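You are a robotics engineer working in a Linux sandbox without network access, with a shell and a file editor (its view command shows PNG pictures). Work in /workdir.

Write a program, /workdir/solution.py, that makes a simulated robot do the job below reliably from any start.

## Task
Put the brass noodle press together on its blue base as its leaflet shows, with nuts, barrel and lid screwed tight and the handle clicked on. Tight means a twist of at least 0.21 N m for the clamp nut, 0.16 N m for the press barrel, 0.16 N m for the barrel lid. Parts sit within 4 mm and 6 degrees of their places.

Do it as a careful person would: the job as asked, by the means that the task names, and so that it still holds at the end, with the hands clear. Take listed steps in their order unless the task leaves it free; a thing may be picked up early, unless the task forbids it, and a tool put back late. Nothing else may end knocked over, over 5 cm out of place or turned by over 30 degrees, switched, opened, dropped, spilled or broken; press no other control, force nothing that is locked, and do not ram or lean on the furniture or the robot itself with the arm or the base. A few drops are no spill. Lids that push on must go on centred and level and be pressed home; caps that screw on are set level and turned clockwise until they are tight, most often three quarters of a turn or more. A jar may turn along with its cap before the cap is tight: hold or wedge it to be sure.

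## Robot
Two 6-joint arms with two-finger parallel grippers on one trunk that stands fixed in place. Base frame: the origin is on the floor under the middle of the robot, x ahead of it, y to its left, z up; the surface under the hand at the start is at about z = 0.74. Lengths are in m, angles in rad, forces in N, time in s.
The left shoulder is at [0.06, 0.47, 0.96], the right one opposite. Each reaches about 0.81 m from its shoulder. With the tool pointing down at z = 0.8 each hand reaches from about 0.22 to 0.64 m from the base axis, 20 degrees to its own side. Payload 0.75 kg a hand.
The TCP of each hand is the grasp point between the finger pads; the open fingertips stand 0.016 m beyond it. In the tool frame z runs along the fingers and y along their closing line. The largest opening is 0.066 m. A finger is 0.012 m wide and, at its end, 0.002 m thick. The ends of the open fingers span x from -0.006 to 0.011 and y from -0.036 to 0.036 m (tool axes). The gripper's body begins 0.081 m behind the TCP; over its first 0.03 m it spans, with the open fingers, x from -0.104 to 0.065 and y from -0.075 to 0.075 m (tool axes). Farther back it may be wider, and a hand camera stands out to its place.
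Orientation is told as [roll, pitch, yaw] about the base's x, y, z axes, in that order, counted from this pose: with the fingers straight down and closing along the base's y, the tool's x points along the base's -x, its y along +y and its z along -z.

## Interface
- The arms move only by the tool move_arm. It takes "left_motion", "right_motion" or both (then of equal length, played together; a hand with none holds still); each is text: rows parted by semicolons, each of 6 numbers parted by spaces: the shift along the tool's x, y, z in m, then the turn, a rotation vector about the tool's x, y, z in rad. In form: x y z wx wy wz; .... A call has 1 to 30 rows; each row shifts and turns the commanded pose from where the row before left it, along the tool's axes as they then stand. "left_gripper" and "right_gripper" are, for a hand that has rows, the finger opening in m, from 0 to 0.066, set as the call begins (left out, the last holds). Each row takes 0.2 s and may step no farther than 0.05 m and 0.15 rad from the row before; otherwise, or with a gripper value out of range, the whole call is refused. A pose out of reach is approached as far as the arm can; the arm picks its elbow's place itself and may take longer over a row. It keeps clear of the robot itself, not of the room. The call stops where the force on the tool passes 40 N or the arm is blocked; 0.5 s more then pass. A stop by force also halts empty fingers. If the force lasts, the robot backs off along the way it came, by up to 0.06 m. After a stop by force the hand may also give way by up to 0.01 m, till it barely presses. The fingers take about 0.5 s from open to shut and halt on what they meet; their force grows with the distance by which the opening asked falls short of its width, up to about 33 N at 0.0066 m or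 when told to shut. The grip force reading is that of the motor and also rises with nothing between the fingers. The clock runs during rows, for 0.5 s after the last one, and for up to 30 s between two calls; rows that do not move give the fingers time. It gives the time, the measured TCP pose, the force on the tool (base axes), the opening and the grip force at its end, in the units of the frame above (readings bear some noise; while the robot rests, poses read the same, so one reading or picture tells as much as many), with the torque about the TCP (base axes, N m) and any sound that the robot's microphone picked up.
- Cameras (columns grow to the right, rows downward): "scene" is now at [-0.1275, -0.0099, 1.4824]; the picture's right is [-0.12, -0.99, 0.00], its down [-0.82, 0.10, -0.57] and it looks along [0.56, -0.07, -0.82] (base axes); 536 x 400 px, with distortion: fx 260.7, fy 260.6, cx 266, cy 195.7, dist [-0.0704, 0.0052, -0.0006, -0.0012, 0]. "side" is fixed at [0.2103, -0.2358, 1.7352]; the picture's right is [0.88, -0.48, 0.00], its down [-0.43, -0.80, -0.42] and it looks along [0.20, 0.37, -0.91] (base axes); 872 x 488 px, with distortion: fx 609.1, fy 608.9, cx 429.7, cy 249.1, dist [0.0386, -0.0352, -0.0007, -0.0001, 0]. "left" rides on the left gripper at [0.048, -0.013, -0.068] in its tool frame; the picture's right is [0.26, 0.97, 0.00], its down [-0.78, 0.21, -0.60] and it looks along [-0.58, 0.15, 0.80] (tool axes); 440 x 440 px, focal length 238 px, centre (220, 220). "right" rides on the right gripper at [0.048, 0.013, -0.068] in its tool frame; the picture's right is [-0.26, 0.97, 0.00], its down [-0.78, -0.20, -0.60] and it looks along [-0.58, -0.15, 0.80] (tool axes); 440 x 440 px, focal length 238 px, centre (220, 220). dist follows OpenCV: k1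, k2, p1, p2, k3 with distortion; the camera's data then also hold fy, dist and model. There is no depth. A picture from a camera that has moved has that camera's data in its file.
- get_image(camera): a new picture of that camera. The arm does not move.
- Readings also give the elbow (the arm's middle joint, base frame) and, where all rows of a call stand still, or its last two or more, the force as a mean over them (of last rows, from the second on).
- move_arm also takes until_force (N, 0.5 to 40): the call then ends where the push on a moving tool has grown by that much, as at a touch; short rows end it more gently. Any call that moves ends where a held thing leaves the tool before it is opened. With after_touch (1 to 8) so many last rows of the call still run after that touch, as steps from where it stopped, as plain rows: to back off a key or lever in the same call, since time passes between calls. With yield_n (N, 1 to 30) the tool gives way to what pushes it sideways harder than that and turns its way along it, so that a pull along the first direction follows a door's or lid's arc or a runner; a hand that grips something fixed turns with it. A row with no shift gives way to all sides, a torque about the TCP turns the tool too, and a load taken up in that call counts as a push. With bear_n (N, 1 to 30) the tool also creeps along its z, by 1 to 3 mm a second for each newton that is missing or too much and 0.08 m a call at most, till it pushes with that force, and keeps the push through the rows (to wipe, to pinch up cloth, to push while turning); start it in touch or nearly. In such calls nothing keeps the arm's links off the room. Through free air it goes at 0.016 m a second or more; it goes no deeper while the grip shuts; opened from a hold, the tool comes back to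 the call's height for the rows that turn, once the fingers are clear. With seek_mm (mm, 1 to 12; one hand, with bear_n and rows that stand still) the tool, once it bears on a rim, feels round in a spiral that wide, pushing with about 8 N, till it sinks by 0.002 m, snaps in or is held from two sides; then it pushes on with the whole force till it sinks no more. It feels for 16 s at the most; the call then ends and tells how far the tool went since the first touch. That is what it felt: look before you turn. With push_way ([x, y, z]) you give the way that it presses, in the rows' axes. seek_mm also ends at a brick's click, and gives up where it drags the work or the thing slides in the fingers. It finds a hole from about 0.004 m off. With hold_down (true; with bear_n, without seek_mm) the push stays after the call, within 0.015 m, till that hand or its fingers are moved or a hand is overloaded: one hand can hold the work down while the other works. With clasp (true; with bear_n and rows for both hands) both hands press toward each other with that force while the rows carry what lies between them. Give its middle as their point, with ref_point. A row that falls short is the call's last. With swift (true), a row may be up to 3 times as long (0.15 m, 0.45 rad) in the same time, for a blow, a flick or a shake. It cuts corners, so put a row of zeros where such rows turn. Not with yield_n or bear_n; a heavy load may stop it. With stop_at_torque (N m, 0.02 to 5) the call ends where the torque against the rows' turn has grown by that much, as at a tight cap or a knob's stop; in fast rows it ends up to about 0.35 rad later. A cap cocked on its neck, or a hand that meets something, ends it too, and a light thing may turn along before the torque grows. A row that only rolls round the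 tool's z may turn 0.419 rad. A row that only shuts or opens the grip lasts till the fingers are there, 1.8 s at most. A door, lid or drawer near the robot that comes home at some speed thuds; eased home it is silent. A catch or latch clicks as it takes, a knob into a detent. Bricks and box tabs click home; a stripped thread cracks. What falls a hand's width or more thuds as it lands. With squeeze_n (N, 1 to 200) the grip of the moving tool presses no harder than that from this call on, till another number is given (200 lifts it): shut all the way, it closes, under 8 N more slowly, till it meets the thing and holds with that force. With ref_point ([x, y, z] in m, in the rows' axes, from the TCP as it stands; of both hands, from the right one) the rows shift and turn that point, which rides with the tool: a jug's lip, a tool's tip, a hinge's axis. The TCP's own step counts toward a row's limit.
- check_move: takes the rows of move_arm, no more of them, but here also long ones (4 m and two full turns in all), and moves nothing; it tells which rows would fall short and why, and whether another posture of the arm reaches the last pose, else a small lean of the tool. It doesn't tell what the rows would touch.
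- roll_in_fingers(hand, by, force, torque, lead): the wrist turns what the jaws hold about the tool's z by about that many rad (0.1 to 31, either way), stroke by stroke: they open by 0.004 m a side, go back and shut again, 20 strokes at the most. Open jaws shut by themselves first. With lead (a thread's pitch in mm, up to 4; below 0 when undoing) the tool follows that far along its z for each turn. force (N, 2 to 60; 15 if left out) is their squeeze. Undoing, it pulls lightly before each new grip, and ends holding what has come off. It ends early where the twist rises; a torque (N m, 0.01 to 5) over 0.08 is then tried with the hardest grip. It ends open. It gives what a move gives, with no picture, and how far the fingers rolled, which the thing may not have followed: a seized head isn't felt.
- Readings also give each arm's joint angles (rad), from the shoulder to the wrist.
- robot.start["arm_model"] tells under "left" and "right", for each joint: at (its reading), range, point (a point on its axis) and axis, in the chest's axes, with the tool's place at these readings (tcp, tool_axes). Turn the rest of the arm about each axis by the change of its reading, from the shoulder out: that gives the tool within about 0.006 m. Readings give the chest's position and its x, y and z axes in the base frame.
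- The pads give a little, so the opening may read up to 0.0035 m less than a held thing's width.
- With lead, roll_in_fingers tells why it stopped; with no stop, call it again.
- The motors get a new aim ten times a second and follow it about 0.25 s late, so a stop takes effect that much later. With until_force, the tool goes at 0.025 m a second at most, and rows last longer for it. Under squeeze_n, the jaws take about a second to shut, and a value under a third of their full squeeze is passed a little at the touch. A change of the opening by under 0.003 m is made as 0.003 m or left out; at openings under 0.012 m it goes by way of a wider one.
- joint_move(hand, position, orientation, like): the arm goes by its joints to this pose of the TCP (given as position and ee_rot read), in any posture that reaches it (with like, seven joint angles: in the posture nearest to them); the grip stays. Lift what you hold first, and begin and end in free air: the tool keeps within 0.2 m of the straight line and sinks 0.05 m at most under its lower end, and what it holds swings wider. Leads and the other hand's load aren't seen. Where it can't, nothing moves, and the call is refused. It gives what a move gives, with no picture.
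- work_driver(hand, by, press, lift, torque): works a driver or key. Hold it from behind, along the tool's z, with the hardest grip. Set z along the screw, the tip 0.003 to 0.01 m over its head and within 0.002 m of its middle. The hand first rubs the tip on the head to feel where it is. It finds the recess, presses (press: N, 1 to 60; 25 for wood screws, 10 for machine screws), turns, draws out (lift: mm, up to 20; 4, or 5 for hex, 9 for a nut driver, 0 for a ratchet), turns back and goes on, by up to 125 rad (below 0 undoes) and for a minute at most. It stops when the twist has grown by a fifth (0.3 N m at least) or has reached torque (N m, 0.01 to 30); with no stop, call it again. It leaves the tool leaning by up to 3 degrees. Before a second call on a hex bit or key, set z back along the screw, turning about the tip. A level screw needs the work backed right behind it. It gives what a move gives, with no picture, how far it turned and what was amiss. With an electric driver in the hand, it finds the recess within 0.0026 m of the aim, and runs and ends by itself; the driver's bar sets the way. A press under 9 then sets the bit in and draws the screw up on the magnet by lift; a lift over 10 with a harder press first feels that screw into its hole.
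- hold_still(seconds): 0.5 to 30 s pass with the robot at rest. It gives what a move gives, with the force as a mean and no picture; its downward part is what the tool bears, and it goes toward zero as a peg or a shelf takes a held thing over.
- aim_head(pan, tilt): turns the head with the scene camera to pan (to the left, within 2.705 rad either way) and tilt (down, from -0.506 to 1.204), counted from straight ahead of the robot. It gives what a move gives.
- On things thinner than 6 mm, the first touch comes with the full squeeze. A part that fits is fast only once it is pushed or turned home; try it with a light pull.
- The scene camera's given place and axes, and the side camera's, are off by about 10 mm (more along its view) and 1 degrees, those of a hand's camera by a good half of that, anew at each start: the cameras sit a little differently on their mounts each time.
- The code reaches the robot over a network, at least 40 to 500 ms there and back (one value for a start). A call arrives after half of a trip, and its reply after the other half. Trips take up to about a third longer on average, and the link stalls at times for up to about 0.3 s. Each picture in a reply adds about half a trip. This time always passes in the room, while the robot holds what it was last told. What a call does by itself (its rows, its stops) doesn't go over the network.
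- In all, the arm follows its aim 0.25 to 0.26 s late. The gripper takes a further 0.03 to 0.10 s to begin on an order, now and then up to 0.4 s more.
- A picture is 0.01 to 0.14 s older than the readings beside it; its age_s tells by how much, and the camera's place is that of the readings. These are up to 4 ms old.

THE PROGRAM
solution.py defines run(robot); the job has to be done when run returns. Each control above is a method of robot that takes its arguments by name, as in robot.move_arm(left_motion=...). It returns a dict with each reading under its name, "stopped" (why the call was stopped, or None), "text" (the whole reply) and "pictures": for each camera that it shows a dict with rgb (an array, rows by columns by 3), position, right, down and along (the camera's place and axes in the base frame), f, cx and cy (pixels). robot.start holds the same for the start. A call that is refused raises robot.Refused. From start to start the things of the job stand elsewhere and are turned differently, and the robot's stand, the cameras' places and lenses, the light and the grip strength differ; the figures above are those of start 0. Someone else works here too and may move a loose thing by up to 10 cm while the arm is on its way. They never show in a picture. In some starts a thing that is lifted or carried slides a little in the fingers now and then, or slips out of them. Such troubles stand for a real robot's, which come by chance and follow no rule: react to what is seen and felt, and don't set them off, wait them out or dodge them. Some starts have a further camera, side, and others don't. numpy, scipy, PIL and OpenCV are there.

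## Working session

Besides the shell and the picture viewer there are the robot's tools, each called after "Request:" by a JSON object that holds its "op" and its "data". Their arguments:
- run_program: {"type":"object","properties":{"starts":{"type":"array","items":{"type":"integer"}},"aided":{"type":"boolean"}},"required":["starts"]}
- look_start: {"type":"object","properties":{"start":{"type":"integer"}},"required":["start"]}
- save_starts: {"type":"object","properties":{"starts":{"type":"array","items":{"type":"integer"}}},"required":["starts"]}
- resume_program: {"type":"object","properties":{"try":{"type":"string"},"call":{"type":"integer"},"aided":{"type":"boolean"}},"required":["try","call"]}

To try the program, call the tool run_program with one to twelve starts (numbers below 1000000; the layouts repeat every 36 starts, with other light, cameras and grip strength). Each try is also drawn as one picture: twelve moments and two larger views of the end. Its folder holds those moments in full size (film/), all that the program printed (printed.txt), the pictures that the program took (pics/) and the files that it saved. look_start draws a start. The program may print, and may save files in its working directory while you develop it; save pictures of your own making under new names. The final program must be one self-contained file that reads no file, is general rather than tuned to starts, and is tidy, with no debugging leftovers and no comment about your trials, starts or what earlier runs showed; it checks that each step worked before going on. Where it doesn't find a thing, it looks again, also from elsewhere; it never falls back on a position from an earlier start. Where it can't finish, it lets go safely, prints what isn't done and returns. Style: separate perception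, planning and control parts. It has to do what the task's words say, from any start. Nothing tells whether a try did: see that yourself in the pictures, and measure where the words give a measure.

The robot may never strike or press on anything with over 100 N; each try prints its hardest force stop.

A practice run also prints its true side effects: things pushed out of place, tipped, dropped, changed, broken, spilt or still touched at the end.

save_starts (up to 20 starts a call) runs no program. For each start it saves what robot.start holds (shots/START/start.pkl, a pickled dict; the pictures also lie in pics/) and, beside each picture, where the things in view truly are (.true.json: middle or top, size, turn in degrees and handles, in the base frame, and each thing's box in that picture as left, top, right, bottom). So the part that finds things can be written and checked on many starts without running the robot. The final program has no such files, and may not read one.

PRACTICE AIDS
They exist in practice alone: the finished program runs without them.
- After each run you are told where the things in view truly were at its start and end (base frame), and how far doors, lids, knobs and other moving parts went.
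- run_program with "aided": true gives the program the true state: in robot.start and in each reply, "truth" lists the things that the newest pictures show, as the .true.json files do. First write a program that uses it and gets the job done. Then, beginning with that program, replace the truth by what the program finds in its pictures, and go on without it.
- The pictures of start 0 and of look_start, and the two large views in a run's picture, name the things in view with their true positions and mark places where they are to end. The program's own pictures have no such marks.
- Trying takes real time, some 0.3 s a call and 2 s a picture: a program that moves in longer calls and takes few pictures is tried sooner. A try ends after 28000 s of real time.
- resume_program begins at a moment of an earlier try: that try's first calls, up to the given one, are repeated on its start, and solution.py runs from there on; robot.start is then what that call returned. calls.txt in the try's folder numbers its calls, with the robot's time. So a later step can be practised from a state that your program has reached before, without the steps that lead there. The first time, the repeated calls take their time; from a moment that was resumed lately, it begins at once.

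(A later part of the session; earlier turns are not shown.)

Request:
{"op": "run_program", "data": {"starts": [4,9,6], "aided": true}}

```text
start 4: the program ran to its end; ended at 1265 s after 365 calls; force stops 0; side effects: none; picture: runs/028_start4/film.png
truly, at the start (base frame, m): press base middle [0.419, 0.006, 0.794], turned -83.0 degrees; enamel dish middle [0.531, 0.249, 0.755], turned -25.0 degrees; press bridge middle [0.351, 0.239, 0.748], turned 71.0 degrees; pierced die middle [0.42, -0.179, 0.748], turned -7.0 degrees; plunger middle [0.341, -0.296, 0.803], turned -87.0 degrees; clamp nut middle [0.594, 0.092, 0.747], turned -148.0 degrees; clamp nut middle [0.333, -0.154, 0.747], turned -167.0 degrees; press barrel middle [0.612, -0.237, 0.767], turned -151.0 degrees; barrel lid middle [0.574, -0.12, 0.749], turned 62.0 degrees; cross handle middle [0.32, -0.221, 0.754], turned -176.0 degrees; pot stand middle [0.485, -0.43, 0.811], turned -90.0 degrees; flame spreader middle [0.325, -0.365, 0.754], turned -90.0 degrees; filler cap middle [0.325, -0.45, 0.748], turned 90.0 degrees
truly, at the end (base frame, m): press base middle [0.419, 0.006, 0.794], turned -83.0 degrees; enamel dish middle [0.531, 0.249, 0.755], turned -25.0 degrees; press bridge middle [0.351, 0.239, 0.748], turned 71.0 degrees; pierced die middle [0.333, -0.034, 0.748], turned -16.0 degrees; plunger middle [0.341, -0.296, 0.803], turned -87.0 degrees; clamp nut middle [0.291, 0.046, 0.754], turned -62.0 degrees; clamp nut middle [0.31, -0.102, 0.748], turned 36.0 degrees; press barrel middle [0.612, -0.237, 0.767], turned -151.0 degrees; barrel lid middle [0.466, -0.188, 0.749], turned 66.0 degrees; cross handle middle [0.362, -0.229, 0.754], turned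 36.0 degrees; pot stand middle [0.485, -0.43, 0.811], turned -90.0 degrees; filler cap middle [0.325, -0.45, 0.748], turned 90.0 degrees; flame spreader middle [0.325, -0.365, 0.754], turned -90.0 degrees; wick knob middle [0.325, -0.525, 0.749], turned 90.0 degrees

start 9: the program ran to its end; ended at 1176 s after 384 calls; force stops 0; side effects: none; picture: runs/028_start9/film.png
truly, at the start (base frame, m): press base middle [0.486, 0.055, 0.794], turned 16.0 degrees; enamel dish middle [0.545, 0.297, 0.755], turned -167.0 degrees; press bridge middle [0.325, 0.283, 0.748], turned -100.0 degrees; pierced die middle [0.512, -0.181, 0.748], turned -168.0 degrees; plunger middle [0.381, -0.099, 0.803], turned -75.0 degrees; clamp nut middle [0.292, 0.094, 0.747], turned -74.0 degrees; clamp nut middle [0.392, -0.245, 0.747], turned 16.0 degrees; press barrel middle [0.307, -0.022, 0.767], turned -4.0 degrees; barrel lid middle [0.561, -0.091, 0.749], turned -120.0 degrees; cross handle middle [0.445, -0.112, 0.754], turned -88.0 degrees; flame spreader middle [0.325, -0.315, 0.754], turned -90.0 degrees; pot stand middle [0.485, -0.38, 0.811], turned -90.0 degrees
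truly, at the end (base frame, m): press base middle [0.486, 0.055, 0.794], turned 16.0 degrees; enamel dish middle [0.545, 0.297, 0.755], turned -167.0 degrees; press bridge middle [0.325, 0.283, 0.748], turned -100.0 degrees; pierced die middle [0.287, -0.123, 0.76], turned -123.0 degrees; plunger middle [0.381, -0.099, 0.803], turned -75.0 degrees; clamp nut middle [0.312, 0.071, 0.754], turned -22.0 degrees; clamp nut middle [0.346, -0.184, 0.754], turned -136.0 degrees; press barrel middle [0.307, -0.022, 0.767], turned -4.0 degrees; barrel lid middle [0.553, -0.096, 0.75], turned -121.0 degrees; cross handle middle [0.445, -0.112, 0.754], turned -88.0 degrees; pot stand middle [0.485, -0.38, 0.811], turned -90.0 degrees; filler cap middle [0.325, -0.4, 0.748], turned 90.0 degrees; wick knob middle [0.325, -0.475, 0.749], turned 90.0 degrees; flame spreader middle [0.325, -0.315, 0.754], turned -90.0 degrees

start 6: the program ran to its end; ended at 1043 s after 324 calls; force stops 0; side effects: none; picture: runs/028_start6/film.png
truly, at the start (base frame, m): press base middle [0.469, 0.074, 0.794], turned -90.0 degrees; enamel dish middle [0.511, 0.294, 0.755], turned -3.0 degrees; press bridge middle [0.324, 0.297, 0.748], turned -82.0 degrees; pierced die middle [0.302, -0.181, 0.748], turned -109.0 degrees; plunger middle [0.618, -0.109, 0.803], turned 30.0 degrees; clamp nut middle [0.339, 0.097, 0.747], turned -45.0 degrees; clamp nut middle [0.418, -0.11, 0.747], turned -20.0 degrees; press barrel middle [0.524, -0.124, 0.767], turned -36.0 degrees; barrel lid middle [0.446, -0.224, 0.749], turned 173.0 degrees; cross handle middle [0.343, -0.01, 0.754], turned -92.0 degrees; flame spreader middle [0.325, -0.315, 0.754], turned -90.0 degrees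; pot stand middle [0.485, -0.38, 0.811], turned -90.0 degrees; filler cap middle [0.325, -0.4, 0.748], turned 90.0 degrees; wick knob middle [0.325, -0.475, 0.749], turned 90.0 degrees
truly, at the end (base frame, m):
```

```bash
cd /workdir; for s in 4 9; do echo == $s; grep -h "UPSET\|RESULT\|NO MOVE\|final\|TROUBLE\|CRASH\| pick\|!!" runs/028_start$s/dev.txt | cut -c1-230; done
```

```text
== 4
47 t110 pick move(nut 1 right c4.1 tilt45 ->[ 0.303 -0.085] L) 
57   TROUBLE in put_down the nut 1 slipped out of the fingers w28.9 F[ -5 -14   3] M0.08
RESULT nut 1 trouble the nut 1 slipped out of the fingers
60 t168 pick move(nut 2 left c6.9 tilt53 ->[0.278 0.041] L) 
81 UPSET nut 2 side [0.286 0.047 0.754]
89        final 0.76 [ 0.307 -0.105  0.008] U0; 0.55 [ 0.183 -0.072  0.015] L90 || by way 0.69 [ 0.307 -0.103  0.008] F180; 0.55 [ 0.183 -0.072  0.015] L90
93        final 0.77 [ 0.308 -0.103  0.008] U0 || by way 0.69 [ 0.308 -0.104  0.008] F180; 0.46 [ 0.305 -0.105  0.014] L131
101        final 0.35 [ 0.31  -0.106  0.008] U0; 0.29 [ 0.301 -0.09   0.026] F158; 0.28 [0.286 0.045 0.015] L90 || by way 0.29 [ 0.301 -0.09   0.026] F158; 0.28 [0.286 0.045 0.015] L90
107        final 0.34 [ 0.308 -0.103  0.008] U0; 0.10 [ 0.298 -0.094  0.03 ] L96; 0.00 [ 0.296 -0.125  0.015] L90 || by way 0.21 [ 0.307 -0.102  0.023] F180; 0.14 [ 0.301 -0.099  0.03 ] L90
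112        final 0.51 [0.233 0.03  0.016] L90; 0.39 [0.292 0.047 0.015] L87; 0.32 [ 0.64  -0.021  0.017] L72 || by way 0.39 [0.292 0.047 0.015] L87; 0.33 [0.232 0.021 0.008] U0
116        final 0.24 [0.227 0.021 0.014] L120 || by way 
120        final 0.28 [0.287 0.044 0.014] L98 || by way 0.24 [0.292 0.047 0.01 ] U31; 0.16 [0.29  0.046 0.01 ] F164
127        final 0.31 [ 0.664 -0.032  0.068] U38; 0.26 [0.663 0.001 0.05 ] L127; 0.24 [ 0.633 -0.015  0.018] L81 || by way 0.26 [0.663 0.001 0.05 ] L127; 0.24 [ 0.633 -0.015  0.018] L81
131        final 0.47 [ 0.585 -0.437  0.093] L86; 0.34 [ 0.446 -0.364  0.128] L82; 0.15 [ 0.628 -0.501  0.013] U35 || by way 0.34 [ 0.446 -0.364  0.128] L82; 0.16 [ 0.581 -0.436  0.093] U34
135        final 0.23 [ 0.567 -0.441  0.125] U0; 0.18 [ 0.569 -0.413  0.124] L90; 0.04 [ 0.564 -0.462  0.102] U16 || by way 0.21 [ 0.582 -0.432  0.128] L85; 0.04 [ 0.564 -0.462  0.102] U16
139        final 0.25 [ 0.449 -0.363  0.124] L90; 0.18 [ 0.466 -0.381  0.111] L94; 0.16 [ 0.424 -0.362  0.13 ] U37; 0.13 [ 0.466 -0.366  0.088] L82 || by way 0.20 [ 0.428 -0.37   0.125] U0; 0.18 [ 0.466 -0.381  0.111] L94
143        final 0.27 [ 0.422 -0.367  0.125] U0; 0.22 [ 0.205 -0.223  0.016] L89; 0.18 [ 0.336 -0.294  0.042] L90; 0.04 [ 0.452 -0.367  0.126] L113 || by way 0.22 [ 0.205 -0.223  0.016] L89; 0.21 [ 0.443 -0.365  0.124] L90
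147        final 0.51 [0.289 0.045 0.015] L90; 0.45 [0.178 0.036 0.015] L76; 0.39 [0.181 0.077 0.015] L90 || by way 0.45 [0.178 0.036 0.015] L76; 0.39 [0.181 0.077 0.015] L90
154        final 0.38 [0.287 0.044 0.014] L97 || by way 0.24 [0.289 0.047 0.006] U27; 0.22 [0.288 0.044 0.012] F144
158        final 0.36 [0.165 0.051 0.015] L90 || by way 
162        final 0.32 [0.165 0.083 0.015] L90; 0.13 [0.185 0.064 0.014] F146 || by way 0.13 [0.185 0.064 0.014] F146
166        final 0.34 [0.668 0.121 0.039] U35; 0.33 [ 0.668 -0.031  0.065] U0 || by way 0.33 [ 0.668 -0.031  0.065] U0; 0.29 [0.673 0.123 0.042] L90
170        final 0.41 [0.668 0.123 0.035] U0; 0.19 [0.679 0.121 0.066] L90 || by way 0.37 [0.667 0.121 0.036] L91; 0.33 [0.667 0.121 0.047] F180
177        final 0.32 [ 0.668 -0.032  0.066] L90; 0.32 [ 0.678 -0.018  0.085] U36; 0.26 [ 0.691 -0.053  0.116] L90 || by way 0.32 [ 0.678 -0.018  0.085] U36; 0.31 [ 0.663 -0.031  0.065] U0
183        final 0.52 [0.663 0.127 0.041] F180; 0.23 [0.451 0.099 0.033] L108 || by way 0.50 [0.664 0.127 0.035] U0; 0.36 [0.671 0.13  0.056] L92
187        final 0.48 [0.668 0.123 0.034] L90; 0.34 [0.684 0.123 0.06 ] L90 || by way 0.43 [0.666 0.125 0.033] U13; 0.40 [0.671 0.122 0.041] F180
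187 t588 pick move(nut 2 left c3.9 tilt42 ->[0.44  0.224] L) 
196   TROUBLE in pick the nut 2 is not between the fingers 
RESULT nut 2 trouble the nut 2 is not between the fingers
199 t634 pick move(die right c4.3 tilt37 ->[ 0.322 -0.05 ] L) 
217 UPSET die side [ 0.31  -0.044  0.76 ]
223        final 0.49 [ 0.313 -0.046  0.021] L99; 0.04 [ 0.186 -0.062  0.011] U13; 0.02 [ 0.184 -0.118  0.02 ] L90 || by way 0.33 [ 0.312 -0.044  0.008] U0; 0.04 [ 0.186 -0.062  0.011] U13
227        final 0.55 [ 0.309 -0.044  0.021] L96; 0.01 [ 0.302 -0.074  0.02 ] L90 || by way 0.31 [ 0.308 -0.043  0.015] U32; 0.01 [ 0.302 -0.074  0.02 ] L90
227 t712 pick move(die right c0.1 tilt6 ->[ 0.279 -0.018] L) 
   !! [235] stopped in row 9 (right hand): the held thing left the tool; the commanded pose is now the measured one
235   TROUBLE in put_down the die slipped out of the fingers w0.0 F[ 4  7 -1] M0.01
RESULT die trouble the die slipped out of the fingers
238 t740 pick move(lid right c4.3 tilt45 ->[ 0.429 -0.159] L) 
255 UPSET lid side [ 0.435 -0.166  0.768]
255 t772 pick move(lid right c6.0 tilt47 ->[ 0.36  -0.154] F) 
258    TROUBLE in approach the lid is not where it was 
258   TROUBLE in pick the lid is not where it was 
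RESULT lid trouble the lid is not where it was
259 t790 pick move(handle right c4.4 tilt45 ->[ 0.369 -0.243] L) 
276 UPSET handle side [ 0.359 -0.229  0.754]
282        final 0.79 [ 0.33  -0.036  0.008] U0; 0.63 [ 0.461 -0.187  0.02 ] L90; 0.01 [ 0.347 -0.042  0.031] L63 || by way 0.63 [ 0.461 -0.187  0.02 ] L90; 0.61 [ 0.458 -0.188  0.008] U0
286        final 0.78 [ 0.331 -0.036  0.008] U0; 0.26 [ 0.319 -0.06   0.018] L84; 0.23 [ 0.354 -0.047  0.029] L90 || by way 0.26 [ 0.319 -0.06   0.018] L84; 0.23 [ 0.354 -0.047  0.029] L90
292        final 0.73 [ 0.463 -0.19   0.01 ] F180; 0.48 [ 0.584 -0.235  0.028] L84; 0.30 [ 0.567 -0.231  0.066] L76 || by way 0.71 [ 0.463 -0.19   0.01 ] U0; 0.48 [ 0.584 -0.235  0.028] L84
296        final 0.71 [ 0.464 -0.19   0.01 ] F180 || by way 0.67 [ 0.464 -0.191  0.01 ] U0; 0.33 [ 0.464 -0.192  0.028] L122
302        final 0.39 [ 0.36  -0.231  0.014] L78; 0.22 [ 0.559 -0.242  0.059] U0; 0.03 [ 0.156 -0.248  0.014] U0 || by way 0.38 [ 0.358 -0.226  0.014] U0; 0.22 [ 0.559 -0.242  0.059] U0
306        final 0.40 [ 0.36  -0.231  0.014] L78; 0.28 [ 0.344 -0.208  0.014] L90; 0.09 [ 0.348 -0.243  0.059] U34 || by way 0.35 [ 0.357 -0.227  0.014] U0; 0.28 [ 0.344 -0.208  0.014] L90
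311        final 0.47 [ 0.35  -0.207  0.014] U0; 0.00 [ 0.632 -0.012  0.014] U0; 0.00 [0.24  0.027 0.014] U0; 0.00 [ 0.24  -0.017  0.014] U0 || by way 0.00 [ 0.632 -0.012  0.014] U0; 0.00 [0.24  0.027 0.014] U0
316        final 0.42 [ 0.359 -0.231  0.014] L90; 0.33 [ 0.345 -0.209  0.014] L90 || by way 0.33 [ 0.345 -0.209  0.014] L90; 0.33 [ 0.356 -0.227  0.014] U0
320        final 0.33 [ 0.586 -0.267  0.059] L90; 0.24 [ 0.607 -0.24   0.065] L90; 0.12 [ 0.663 -0.086  0.095] U0; 0.00 [ 0.423 -0.352  0.041] L90 || by way 0.24 [ 0.607 -0.24   0.065] L90; 0.12 [ 0.663 -0.086  0.095] U0
324        final 0.33 [ 0.594 -0.264  0.053] L90; 0.32 [ 0.613 -0.255  0.071] L90; 0.20 [ 0.603 -0.248  0.035] U33; 0.18 [ 0.583 -0.25   0.072] U32 || by way 0.32 [ 0.613 -0.255  0.071] L90; 0.20 [ 0.603 -0.248  0.035] U33
329        final 0.09 [ 0.425 -0.34   0.115] L90; 0.08 [ 0.224 -0.472  0.018] L91; 0.06 [ 0.442 -0.341  0.089] L90 || by way 0.08 [ 0.224 -0.472  0.018] L91; 0.06 [ 0.442 -0.341  0.089] L90
333        final 0.57 [ 0.346 -0.213  0.014] U0; 0.13 [0.456 0.021 0.034] L102; 0.04 [ 0.24  -0.174  0.031] U38; 0.00 [ 0.22  -0.195  0.014] L90 || by way 0.13 [0.456 0.021 0.034] L102; 0.04 [ 0.24  -0.174  0.031] U38
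337        final 0.40 [ 0.36  -0.231  0.014] L90; 0.32 [ 0.345 -0.209  0.014] L90 || by way 0.37 [ 0.357 -0.226  0.014] U0; 0.32 [ 0.345 -0.209  0.014] L90
343        final 0.44 [ 0.606 -0.208  0.047] U0; 0.30 [ 0.617 -0.185  0.059] U0; 0.28 [ 0.652 -0.02   0.04 ] U25 || by way 0.40 [ 0.603 -0.201  0.053] L90; 0.30 [ 0.617 -0.185  0.059] U0
350        final 0.37 [ 0.604 -0.224  0.071] L90; 0.19 [ 0.592 -0.238  0.051] U11; 0.03 [ 0.606 -0.205  0.014] L90 || by way 0.29 [ 0.613 -0.227  0.065] U0; 0.19 [ 0.592 -0.238  0.051] U11
354        final 0.10 [ 0.603 -0.195  0.014] U17 || by way 
360        final 0.07 [ 0.647 -0.007  0.046] U35; 0.00 [0.644 0.052 0.014] U0; 0.00 [0.408 0.363 0.014] U0; 0.00 [0.452 0.363 0.014] U0 || by way 0.00 [0.644 0.052 0.014] U0; 0.00 [0.408 0.363 0.014] U0
364        final 0.00 [0.228 0.185 0.014] U0; 0.00 [0.226 0.155 0.014] U0; 0.00 [0.226 0.105 0.014] U0; 0.00 [0.229 0.243 0.014] U0 || by way 0.00 [0.226 0.155 0.014] U0; 0.00 [0.226 0.105 0.014] U0
364   TROUBLE in find_missing the handle is not to be found 
RESULT handle trouble the handle is not to be found
== 9
48 t105 pick move(nut 1 left c4.8 tilt52 ->[0.303 0.083] L) 
61   TROUBLE in put_down the nut 1 slipped out of the fingers w28.8 F[-1  2  2] M-0.04
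RESULT nut 1 trouble the nut 1 slipped out of the fingers
64 t170 pick move(nut 2 right c4.3 tilt37 ->[ 0.35  -0.188] L) 
78   TROUBLE in put_down the nut 2 slipped out of the fingers w26.8 F[1 2 2] M-0.08
RESULT nut 2 trouble the nut 2 slipped out of the fingers
81 t214 pick move(die right c5.8 tilt38 ->[ 0.278 -0.117] L) 
97 UPSET die side [ 0.285 -0.122  0.76 ]
105        final 0.53 [0.159 0.134 0.019] L121; 0.38 [0.311 0.07  0.015] L90; 0.37 [0.179 0.01  0.019] L72 || by way 0.38 [0.311 0.07  0.015] L90; 0.37 [0.179 0.01  0.019] L72
109        final 0.21 [0.183 0.167 0.018] L90; 0.11 [0.165 0.129 0.015] L90 || by way 0.11 [0.165 0.129 0.015] L90
113        final 0.32 [0.31  0.07  0.013] L91 || by way 0.29 [0.309 0.065 0.008] U0; 0.27 [0.31  0.067 0.008] F180
117        final 0.27 [0.178 0.025 0.015] L90 || by way 
125        final 0.58 [ 0.176 -0.179  0.015] L90; 0.08 [ 0.523 -0.394  0.048] L90 || by way 0.36 [ 0.176 -0.185  0.009] U33; 0.32 [ 0.173 -0.184  0.008] F180
129        final 0.24 [ 0.185 -0.159  0.015] L90; 0.19 [ 0.18  -0.187  0.008] U0 || by way 0.19 [ 0.18  -0.181  0.015] U38; 0.16 [ 0.166 -0.181  0.015] L90
135        final 0.53 [ 0.287 -0.126  0.023] L102; 0.32 [ 0.277 -0.04   0.072] U31 || by way 0.32 [ 0.277 -0.04   0.072] U31; 0.29 [ 0.286 -0.124  0.008] U0
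139        final 0.54 [ 0.282 -0.122  0.023] L100; 0.01 [ 0.262 -0.142  0.02 ] L90 || by way 0.23 [ 0.285 -0.124  0.008] U0; 0.01 [ 0.262 -0.142  0.02 ] L90
145        final 0.50 [0.664 0.176 0.035] U0; 0.44 [0.694 0.102 0.109] F180; 0.40 [0.682 0.042 0.083] U0 || by way 0.50 [0.656 0.172 0.041] F180; 0.44 [0.694 0.102 0.109] F180
149        final 0.44 [0.668 0.177 0.035] U0; 0.21 [0.66  0.151 0.034] L90 || by way 0.40 [0.656 0.195 0.032] L63; 0.39 [0.662 0.182 0.046] F164
153        final 0.40 [0.696 0.103 0.116] L54 || by way 0.38 [0.696 0.102 0.108] U17; 0.35 [0.704 0.1   0.117] F180
157        final 0.33 [0.664 0.065 0.054] L90; 0.30 [0.668 0.028 0.064] U14; 0.23 [0.694 0.023 0.102] L90 || by way 0.31 [0.671 0.065 0.059] F142; 0.30 [0.668 0.028 0.064] U14
157        final 0.50 [0.664 0.176 0.035] U0; 0.44 [0.694 0.102 0.109] F180; 0.40 [0.682 0.042 0.083] U0 || by way 0.50 [0.656 0.172 0.041] F180; 0.44 [0.694 0.102 0.109] F180
161        final 0.46 [0.666 0.18  0.037] U30 || by way 0.39 [0.667 0.179 0.047] F180; 0.24 [0.661 0.196 0.027] L101
167        final 0.41 [ 0.65  -0.022  0.036] U38; 0.33 [ 0.559 -0.404  0.125] U0; 0.29 [ 0.617 -0.417  0.015] L90; 0.24 [ 0.813 -0.063  0.011] U26 || by way 0.33 [ 0.559 -0.404  0.125] U0; 0.29 [ 0.617 -0.417  0.015] L90
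171        final 0.37 [ 0.662 -0.017  0.054] L126; 0.22 [ 0.638 -0.012  0.015] L90 || by way 0.35 [ 0.665 -0.016  0.05 ] U35; 0.33 [ 0.663 -0.017  0.055] F161
175        final 0.31 [ 0.539 -0.387  0.133] L94; 0.25 [ 0.576 -0.411  0.133] L90; 0.02 [ 0.541 -0.423  0.109] L90 || by way 0.25 [ 0.576 -0.411  0.133] L90; 0.18 [ 0.562 -0.402  0.125] U0
179        final 0.53 [ 0.219 -0.14   0.013] L90; 0.43 [ 0.214 -0.258  0.016] L92 || by way 0.43 [ 0.214 -0.258  0.016] L92; 0.32 [ 0.227 -0.139  0.008] U25
183        final 0.33 [ 0.202 -0.14   0.015] L90; 0.25 [ 0.227 -0.124  0.016] L120 || by way 0.25 [ 0.227 -0.124  0.016] L120; 0.20 [ 0.223 -0.134  0.008] F180
187        final 0.23 [ 0.231 -0.241  0.015] L90; 0.15 [ 0.22  -0.269  0.008] U0 || by way 0.15 [ 0.212 -0.235  0.008] F180; 0.15 [ 0.22  -0.269  0.008] U0
193        final 0.49 [ 0.183 -0.006  0.016] L90; 0.28 [ 0.38  -0.088  0.042] L90; 0.27 [ 0.37  -0.077  0.079] L90 || by way 0.36 [ 0.182 -0.015  0.014] F152; 0.28 [ 0.38  -0.088  0.042] L90
200        final 0.22 [0.165 0.013 0.015] L90; 0.18 [0.206 0.013 0.008] F180 || by way 0.18 [0.206 0.013 0.008] F180; 0.13 [0.205 0.008 0.021] L121
207        final 0.41 [0.669 0.033 0.072] L90; 0.40 [0.654 0.164 0.053] U0; 0.40 [0.659 0.067 0.03 ] L90; 0.37 [0.698 0.193 0.111] F162 || by way 0.40 [0.654 0.164 0.053] U0; 0.40 [0.659 0.067 0.03 ] L90
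211        final 0.40 [0.685 0.041 0.091] F148; 0.39 [0.668 0.031 0.072] L90 || by way 0.39 [0.668 0.031 0.072] L90; 0.37 [0.68  0.044 0.089] U0
215        final 0.37 [0.654 0.173 0.059] F180; 0.30 [0.658 0.16  0.035] L67; 0.27 [0.68  0.177 0.06 ] L90 || by way 0.32 [0.655 0.172 0.053] U8; 0.30 [0.658 0.16  0.035] L67
219        final 0.44 [0.669 0.066 0.058] U38; 0.39 [0.684 0.073 0.078] L90 || by way 0.39 [0.684 0.073 0.078] L90; 0.37 [0.667 0.066 0.052] L133
223        final 0.52 [0.662 0.309 0.017] L64; 0.40 [0.657 0.182 0.059] F180; 0.31 [0.682 0.185 0.07 ] L122; 0.29 [0.716 0.206 0.132] L90 || by way 0.40 [0.657 0.182 0.059] F180; 0.39 [0.675 0.183 0.069] L105
227        final 0.39 [0.667 0.306 0.035] F143; 0.25 [0.683 0.303 0.056] L86 || by way 0.34 [0.669 0.306 0.031] L60; 0.26 [0.664 0.295 0.035] U0
232        final 0.37 [0.656 0.185 0.054] L90; 0.26 [0.662 0.199 0.027] U0 || by way 0.36 [0.657 0.185 0.057] F161; 0.32 [0.652 0.184 0.053] U0
236        final 0.40 [0.706 0.202 0.109] U0; 0.36 [0.66  0.185 0.059] F147 || by way 0.40 [0.704 0.2   0.116] L90; 0.38 [0.703 0.203 0.117] F180
241        final 0.55 [0.214 0.16  0.015] L90; 0.44 [0.242 0.201 0.015] L90; 0.36 [0.229 0.285 0.017] L66 || by way 0.44 [0.242 0.201 0.015] L90; 0.36 [0.229 0.285 0.017] L66
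245        final 0.43 [0.233 0.149 0.019] L106 || by way 0.20 [0.219 0.155 0.011] U19; 0.18 [0.22  0.157 0.01 ] F168
249        final 0.26 [0.23  0.201 0.013] L112; 0.23 [0.233 0.227 0.016] L102 || by way 0.23 [0.233 0.227 0.016] L102; 0.23 [0.226 0.205 0.008] F180
253        final 0.41 [0.236 0.266 0.014] L104; 0.21 [0.219 0.308 0.018] L90 || by way 0.24 [0.219 0.271 0.012] U34; 0.22 [0.217 0.271 0.014] F146
253   TROUBLE in find_missing the nut 1 is not to be found 
RESULT die trouble the nut 1 is not to be found
254 t760 pick move(lid right c4.4 tilt45 ->[ 0.336 -0.2  ] L) 
264   TROUBLE in pick the lid slipped out of the fingers 
RESULT lid trouble the lid slipped out of the fingers
UPSET handle side no way
273        final 0.73 [ 0.551 -0.096  0.01 ] U0; 0.22 [ 0.658 -0.008  0.068] L99; 0.10 [0.651 0.016 0.066] F179 || by way 0.45 [ 0.553 -0.096  0.01 ] F180; 0.22 [ 0.658 -0.008  0.068] L99
277        final 0.69 [ 0.55  -0.097  0.01 ] U0; 0.12 [ 0.543 -0.09   0.034] L75 || by way 0.39 [ 0.552 -0.096  0.01 ] F180; 0.24 [ 0.548 -0.101  0.03 ] L51
283        final 0.47 [0.7   0.105 0.112] F150; 0.43 [0.311 0.072 0.008] U0; 0.43 [0.641 0.168 0.053] F180; 0.34 [0.581 0.072 0.117] F180 || by way 0.43 [0.311 0.072 0.008] U0; 0.43 [0.641 0.168 0.053] F180
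287        final 0.38 [0.7   0.104 0.117] F180; 0.32 [0.686 0.081 0.092] L59 || by way 0.32 [0.686 0.081 0.092] L59; 0.24 [0.709 0.122 0.116] L90
291        final 0.45 [0.31  0.071 0.014] L93 || by way 0.29 [0.311 0.071 0.007] U36; 0.24 [0.31  0.071 0.012] F143
295        final 0.33 [0.655 0.184 0.056] F166; 0.27 [0.662 0.158 0.032] L64 || by way 0.29 [0.655 0.174 0.054] L90; 0.29 [0.649 0.171 0.059] U0
301        final 0.33 [ 0.555 -0.417  0.125] U0; 0.30 [ 0.669 -0.029  0.078] F158; 0.04 [ 0.615 -0.42   0.011] U25 || by way 0.30 [ 0.669 -0.029  0.078] F158; 0.13 [ 0.563 -0.419  0.134] L90
305        final 0.23 [ 0.559 -0.434  0.093] L85; 0.19 [ 0.562 -0.443  0.03 ] L90; 0.03 [ 0.546 -0.393  0.113] U33; 0.00 [ 0.57  -0.433  0.124] L90 || by way 0.19 [ 0.562 -0.443  0.03 ] L90; 0.03 [ 0.546 -0.393  0.113] U33
309        final 0.55 [ 0.184 -0.223  0.018] L90; 0.53 [ 0.221 -0.144  0.014] L90; 0.31 [ 0.556 -0.363  0.017] L73 || by way 0.53 [ 0.221 -0.144  0.014] L90; 0.33 [ 0.226 -0.14   0.008] F164
313        final 0.33 [ 0.188 -0.185  0.014] L75; 0.21 [ 0.203 -0.215  0.015] L90 || by way 0.21 [ 0.203 -0.215  0.015] L90
317        final 0.22 [ 0.214 -0.147  0.017] L98; 0.19 [ 0.221 -0.124  0.007] U27 || by way 0.22 [ 0.222 -0.126  0.008] U0; 0.21 [ 0.222 -0.127  0.008] F180
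322        final 0.31 [ 0.538 -0.375  0.136] L85; 0.22 [ 0.569 -0.369  0.123] U3; 0.16 [ 0.559 -0.382  0.078] L90; 0.09 [ 0.539 -0.36   0.06 ] L90 || by way 0.22 [ 0.569 -0.369  0.123] U3; 0.16 [ 0.559 -0.382  0.078] L90
329        final 0.52 [ 0.184 -0.005  0.016] L91; 0.37 [ 0.371 -0.099  0.042] L90 || by way 0.37 [ 0.371 -0.099  0.042] L90; 0.36 [ 0.182 -0.013  0.014] F152
336        final 0.25 [ 0.166 -0.018  0.015] L90; 0.20 [0.204 0.011 0.008] U0 || by way 0.20 [0.204 0.011 0.008] U0; 0.16 [0.207 0.    0.015] L78
340        final 0.12 [ 0.379 -0.101  0.084] L90; 0.08 [ 0.368 -0.107  0.112] L81; 0.04 [ 0.374 -0.095  0.043] L93 || by way 0.08 [ 0.368 -0.107  0.112] L81; 0.04 [ 0.374 -0.095  0.043] L93
347        final 0.47 [0.65  0.174 0.056] L65; 0.38 [0.702 0.192 0.102] U0 || by way 0.44 [0.657 0.174 0.059] F180; 0.40 [0.649 0.164 0.059] U0
351        final 0.36 [0.65  0.171 0.059] U0; 0.32 [0.675 0.177 0.06 ] L90; 0.24 [0.663 0.157 0.023] U0 || by way 0.35 [0.651 0.174 0.059] F180; 0.32 [0.675 0.177 0.06 ] L90
355        final 0.37 [0.71  0.201 0.117] F180 || by way 0.32 [0.706 0.202 0.116] L90; 0.30 [0.706 0.203 0.114] U35
359        final 0.42 [0.658 0.182 0.059] F180; 0.41 [0.661 0.183 0.015] L90; 0.32 [0.736 0.359 0.042] L85 || by way 0.41 [0.661 0.183 0.015] L90; 0.37 [0.651 0.184 0.053] U0
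363        final 0.32 [0.655 0.182 0.061] F151; 0.25 [0.661 0.198 0.027] U0 || by way 0.32 [0.652 0.184 0.053] U0; 0.28 [0.647 0.181 0.06 ] L90
367        final 0.33 [0.649 0.186 0.038] L66; 0.29 [0.663 0.185 0.059] F147; 0.22 [0.665 0.198 0.023] U0 || by way 0.32 [0.655 0.193 0.053] U0; 0.29 [0.663 0.185 0.059] F147
371        final 0.40 [0.754 0.358 0.04 ] L101; 0.33 [0.731 0.365 0.12 ] L96; 0.33 [0.765 0.36  0.075] L84; 0.32 [0.726 0.357 0.024] L90 || by way 0.33 [0.731 0.365 0.12 ] L96; 0.33 [0.765 0.36  0.075] L84
375        final 0.45 [0.309 0.07  0.013] L93; 0.40 [0.231 0.266 0.017] L70 || by way 0.40 [0.231 0.266 0.017] L70; 0.32 [0.227 0.269 0.008] F180
379        final 0.30 [0.31  0.07  0.015] L90 || by way 0.28 [0.311 0.071 0.007] U36; 0.23 [0.31  0.07  0.012] F137
383        final 0.21 [0.215 0.256 0.01 ] U19; 0.19 [0.223 0.29  0.008] F167 || by way 0.20 [0.22  0.255 0.012] F151; 0.19 [0.217 0.252 0.02 ] L131
383   TROUBLE in find_missing the nut 1 is not to be found 
RESULT handle trouble the nut 1 is not to be found
```

```bash
cd /workdir; ls; wc -l src/*.py final_027.py solution.py; ls runs | tail -20
```

```text
data
exp
final_027.py
pics
runs
shots
solution.py
src
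src_old1
src_old2
src_old3
src_old4
src_old5
start0
starts.txt
tools
v
   204 src/a_geometry.py
   256 src/b_shapes.py
   422 src/c_vision.py
   359 src/c_w_find.py
   446 src/d_plan.py
   162 src/e_control.py
   400 src/f_handling.py
   206 src/g_job.py
  2297 final_027.py
  2645 solution.py
  7397 total
024_start91
025_start89
026_start16
026_start20
026_start4
027_start148
027_start150
027_start160
027_start164
027_start165
027_start169
027_start171
027_start172
027_start173
027_start174
027_start175
027_start176
028_start4
028_start6
028_start9
```

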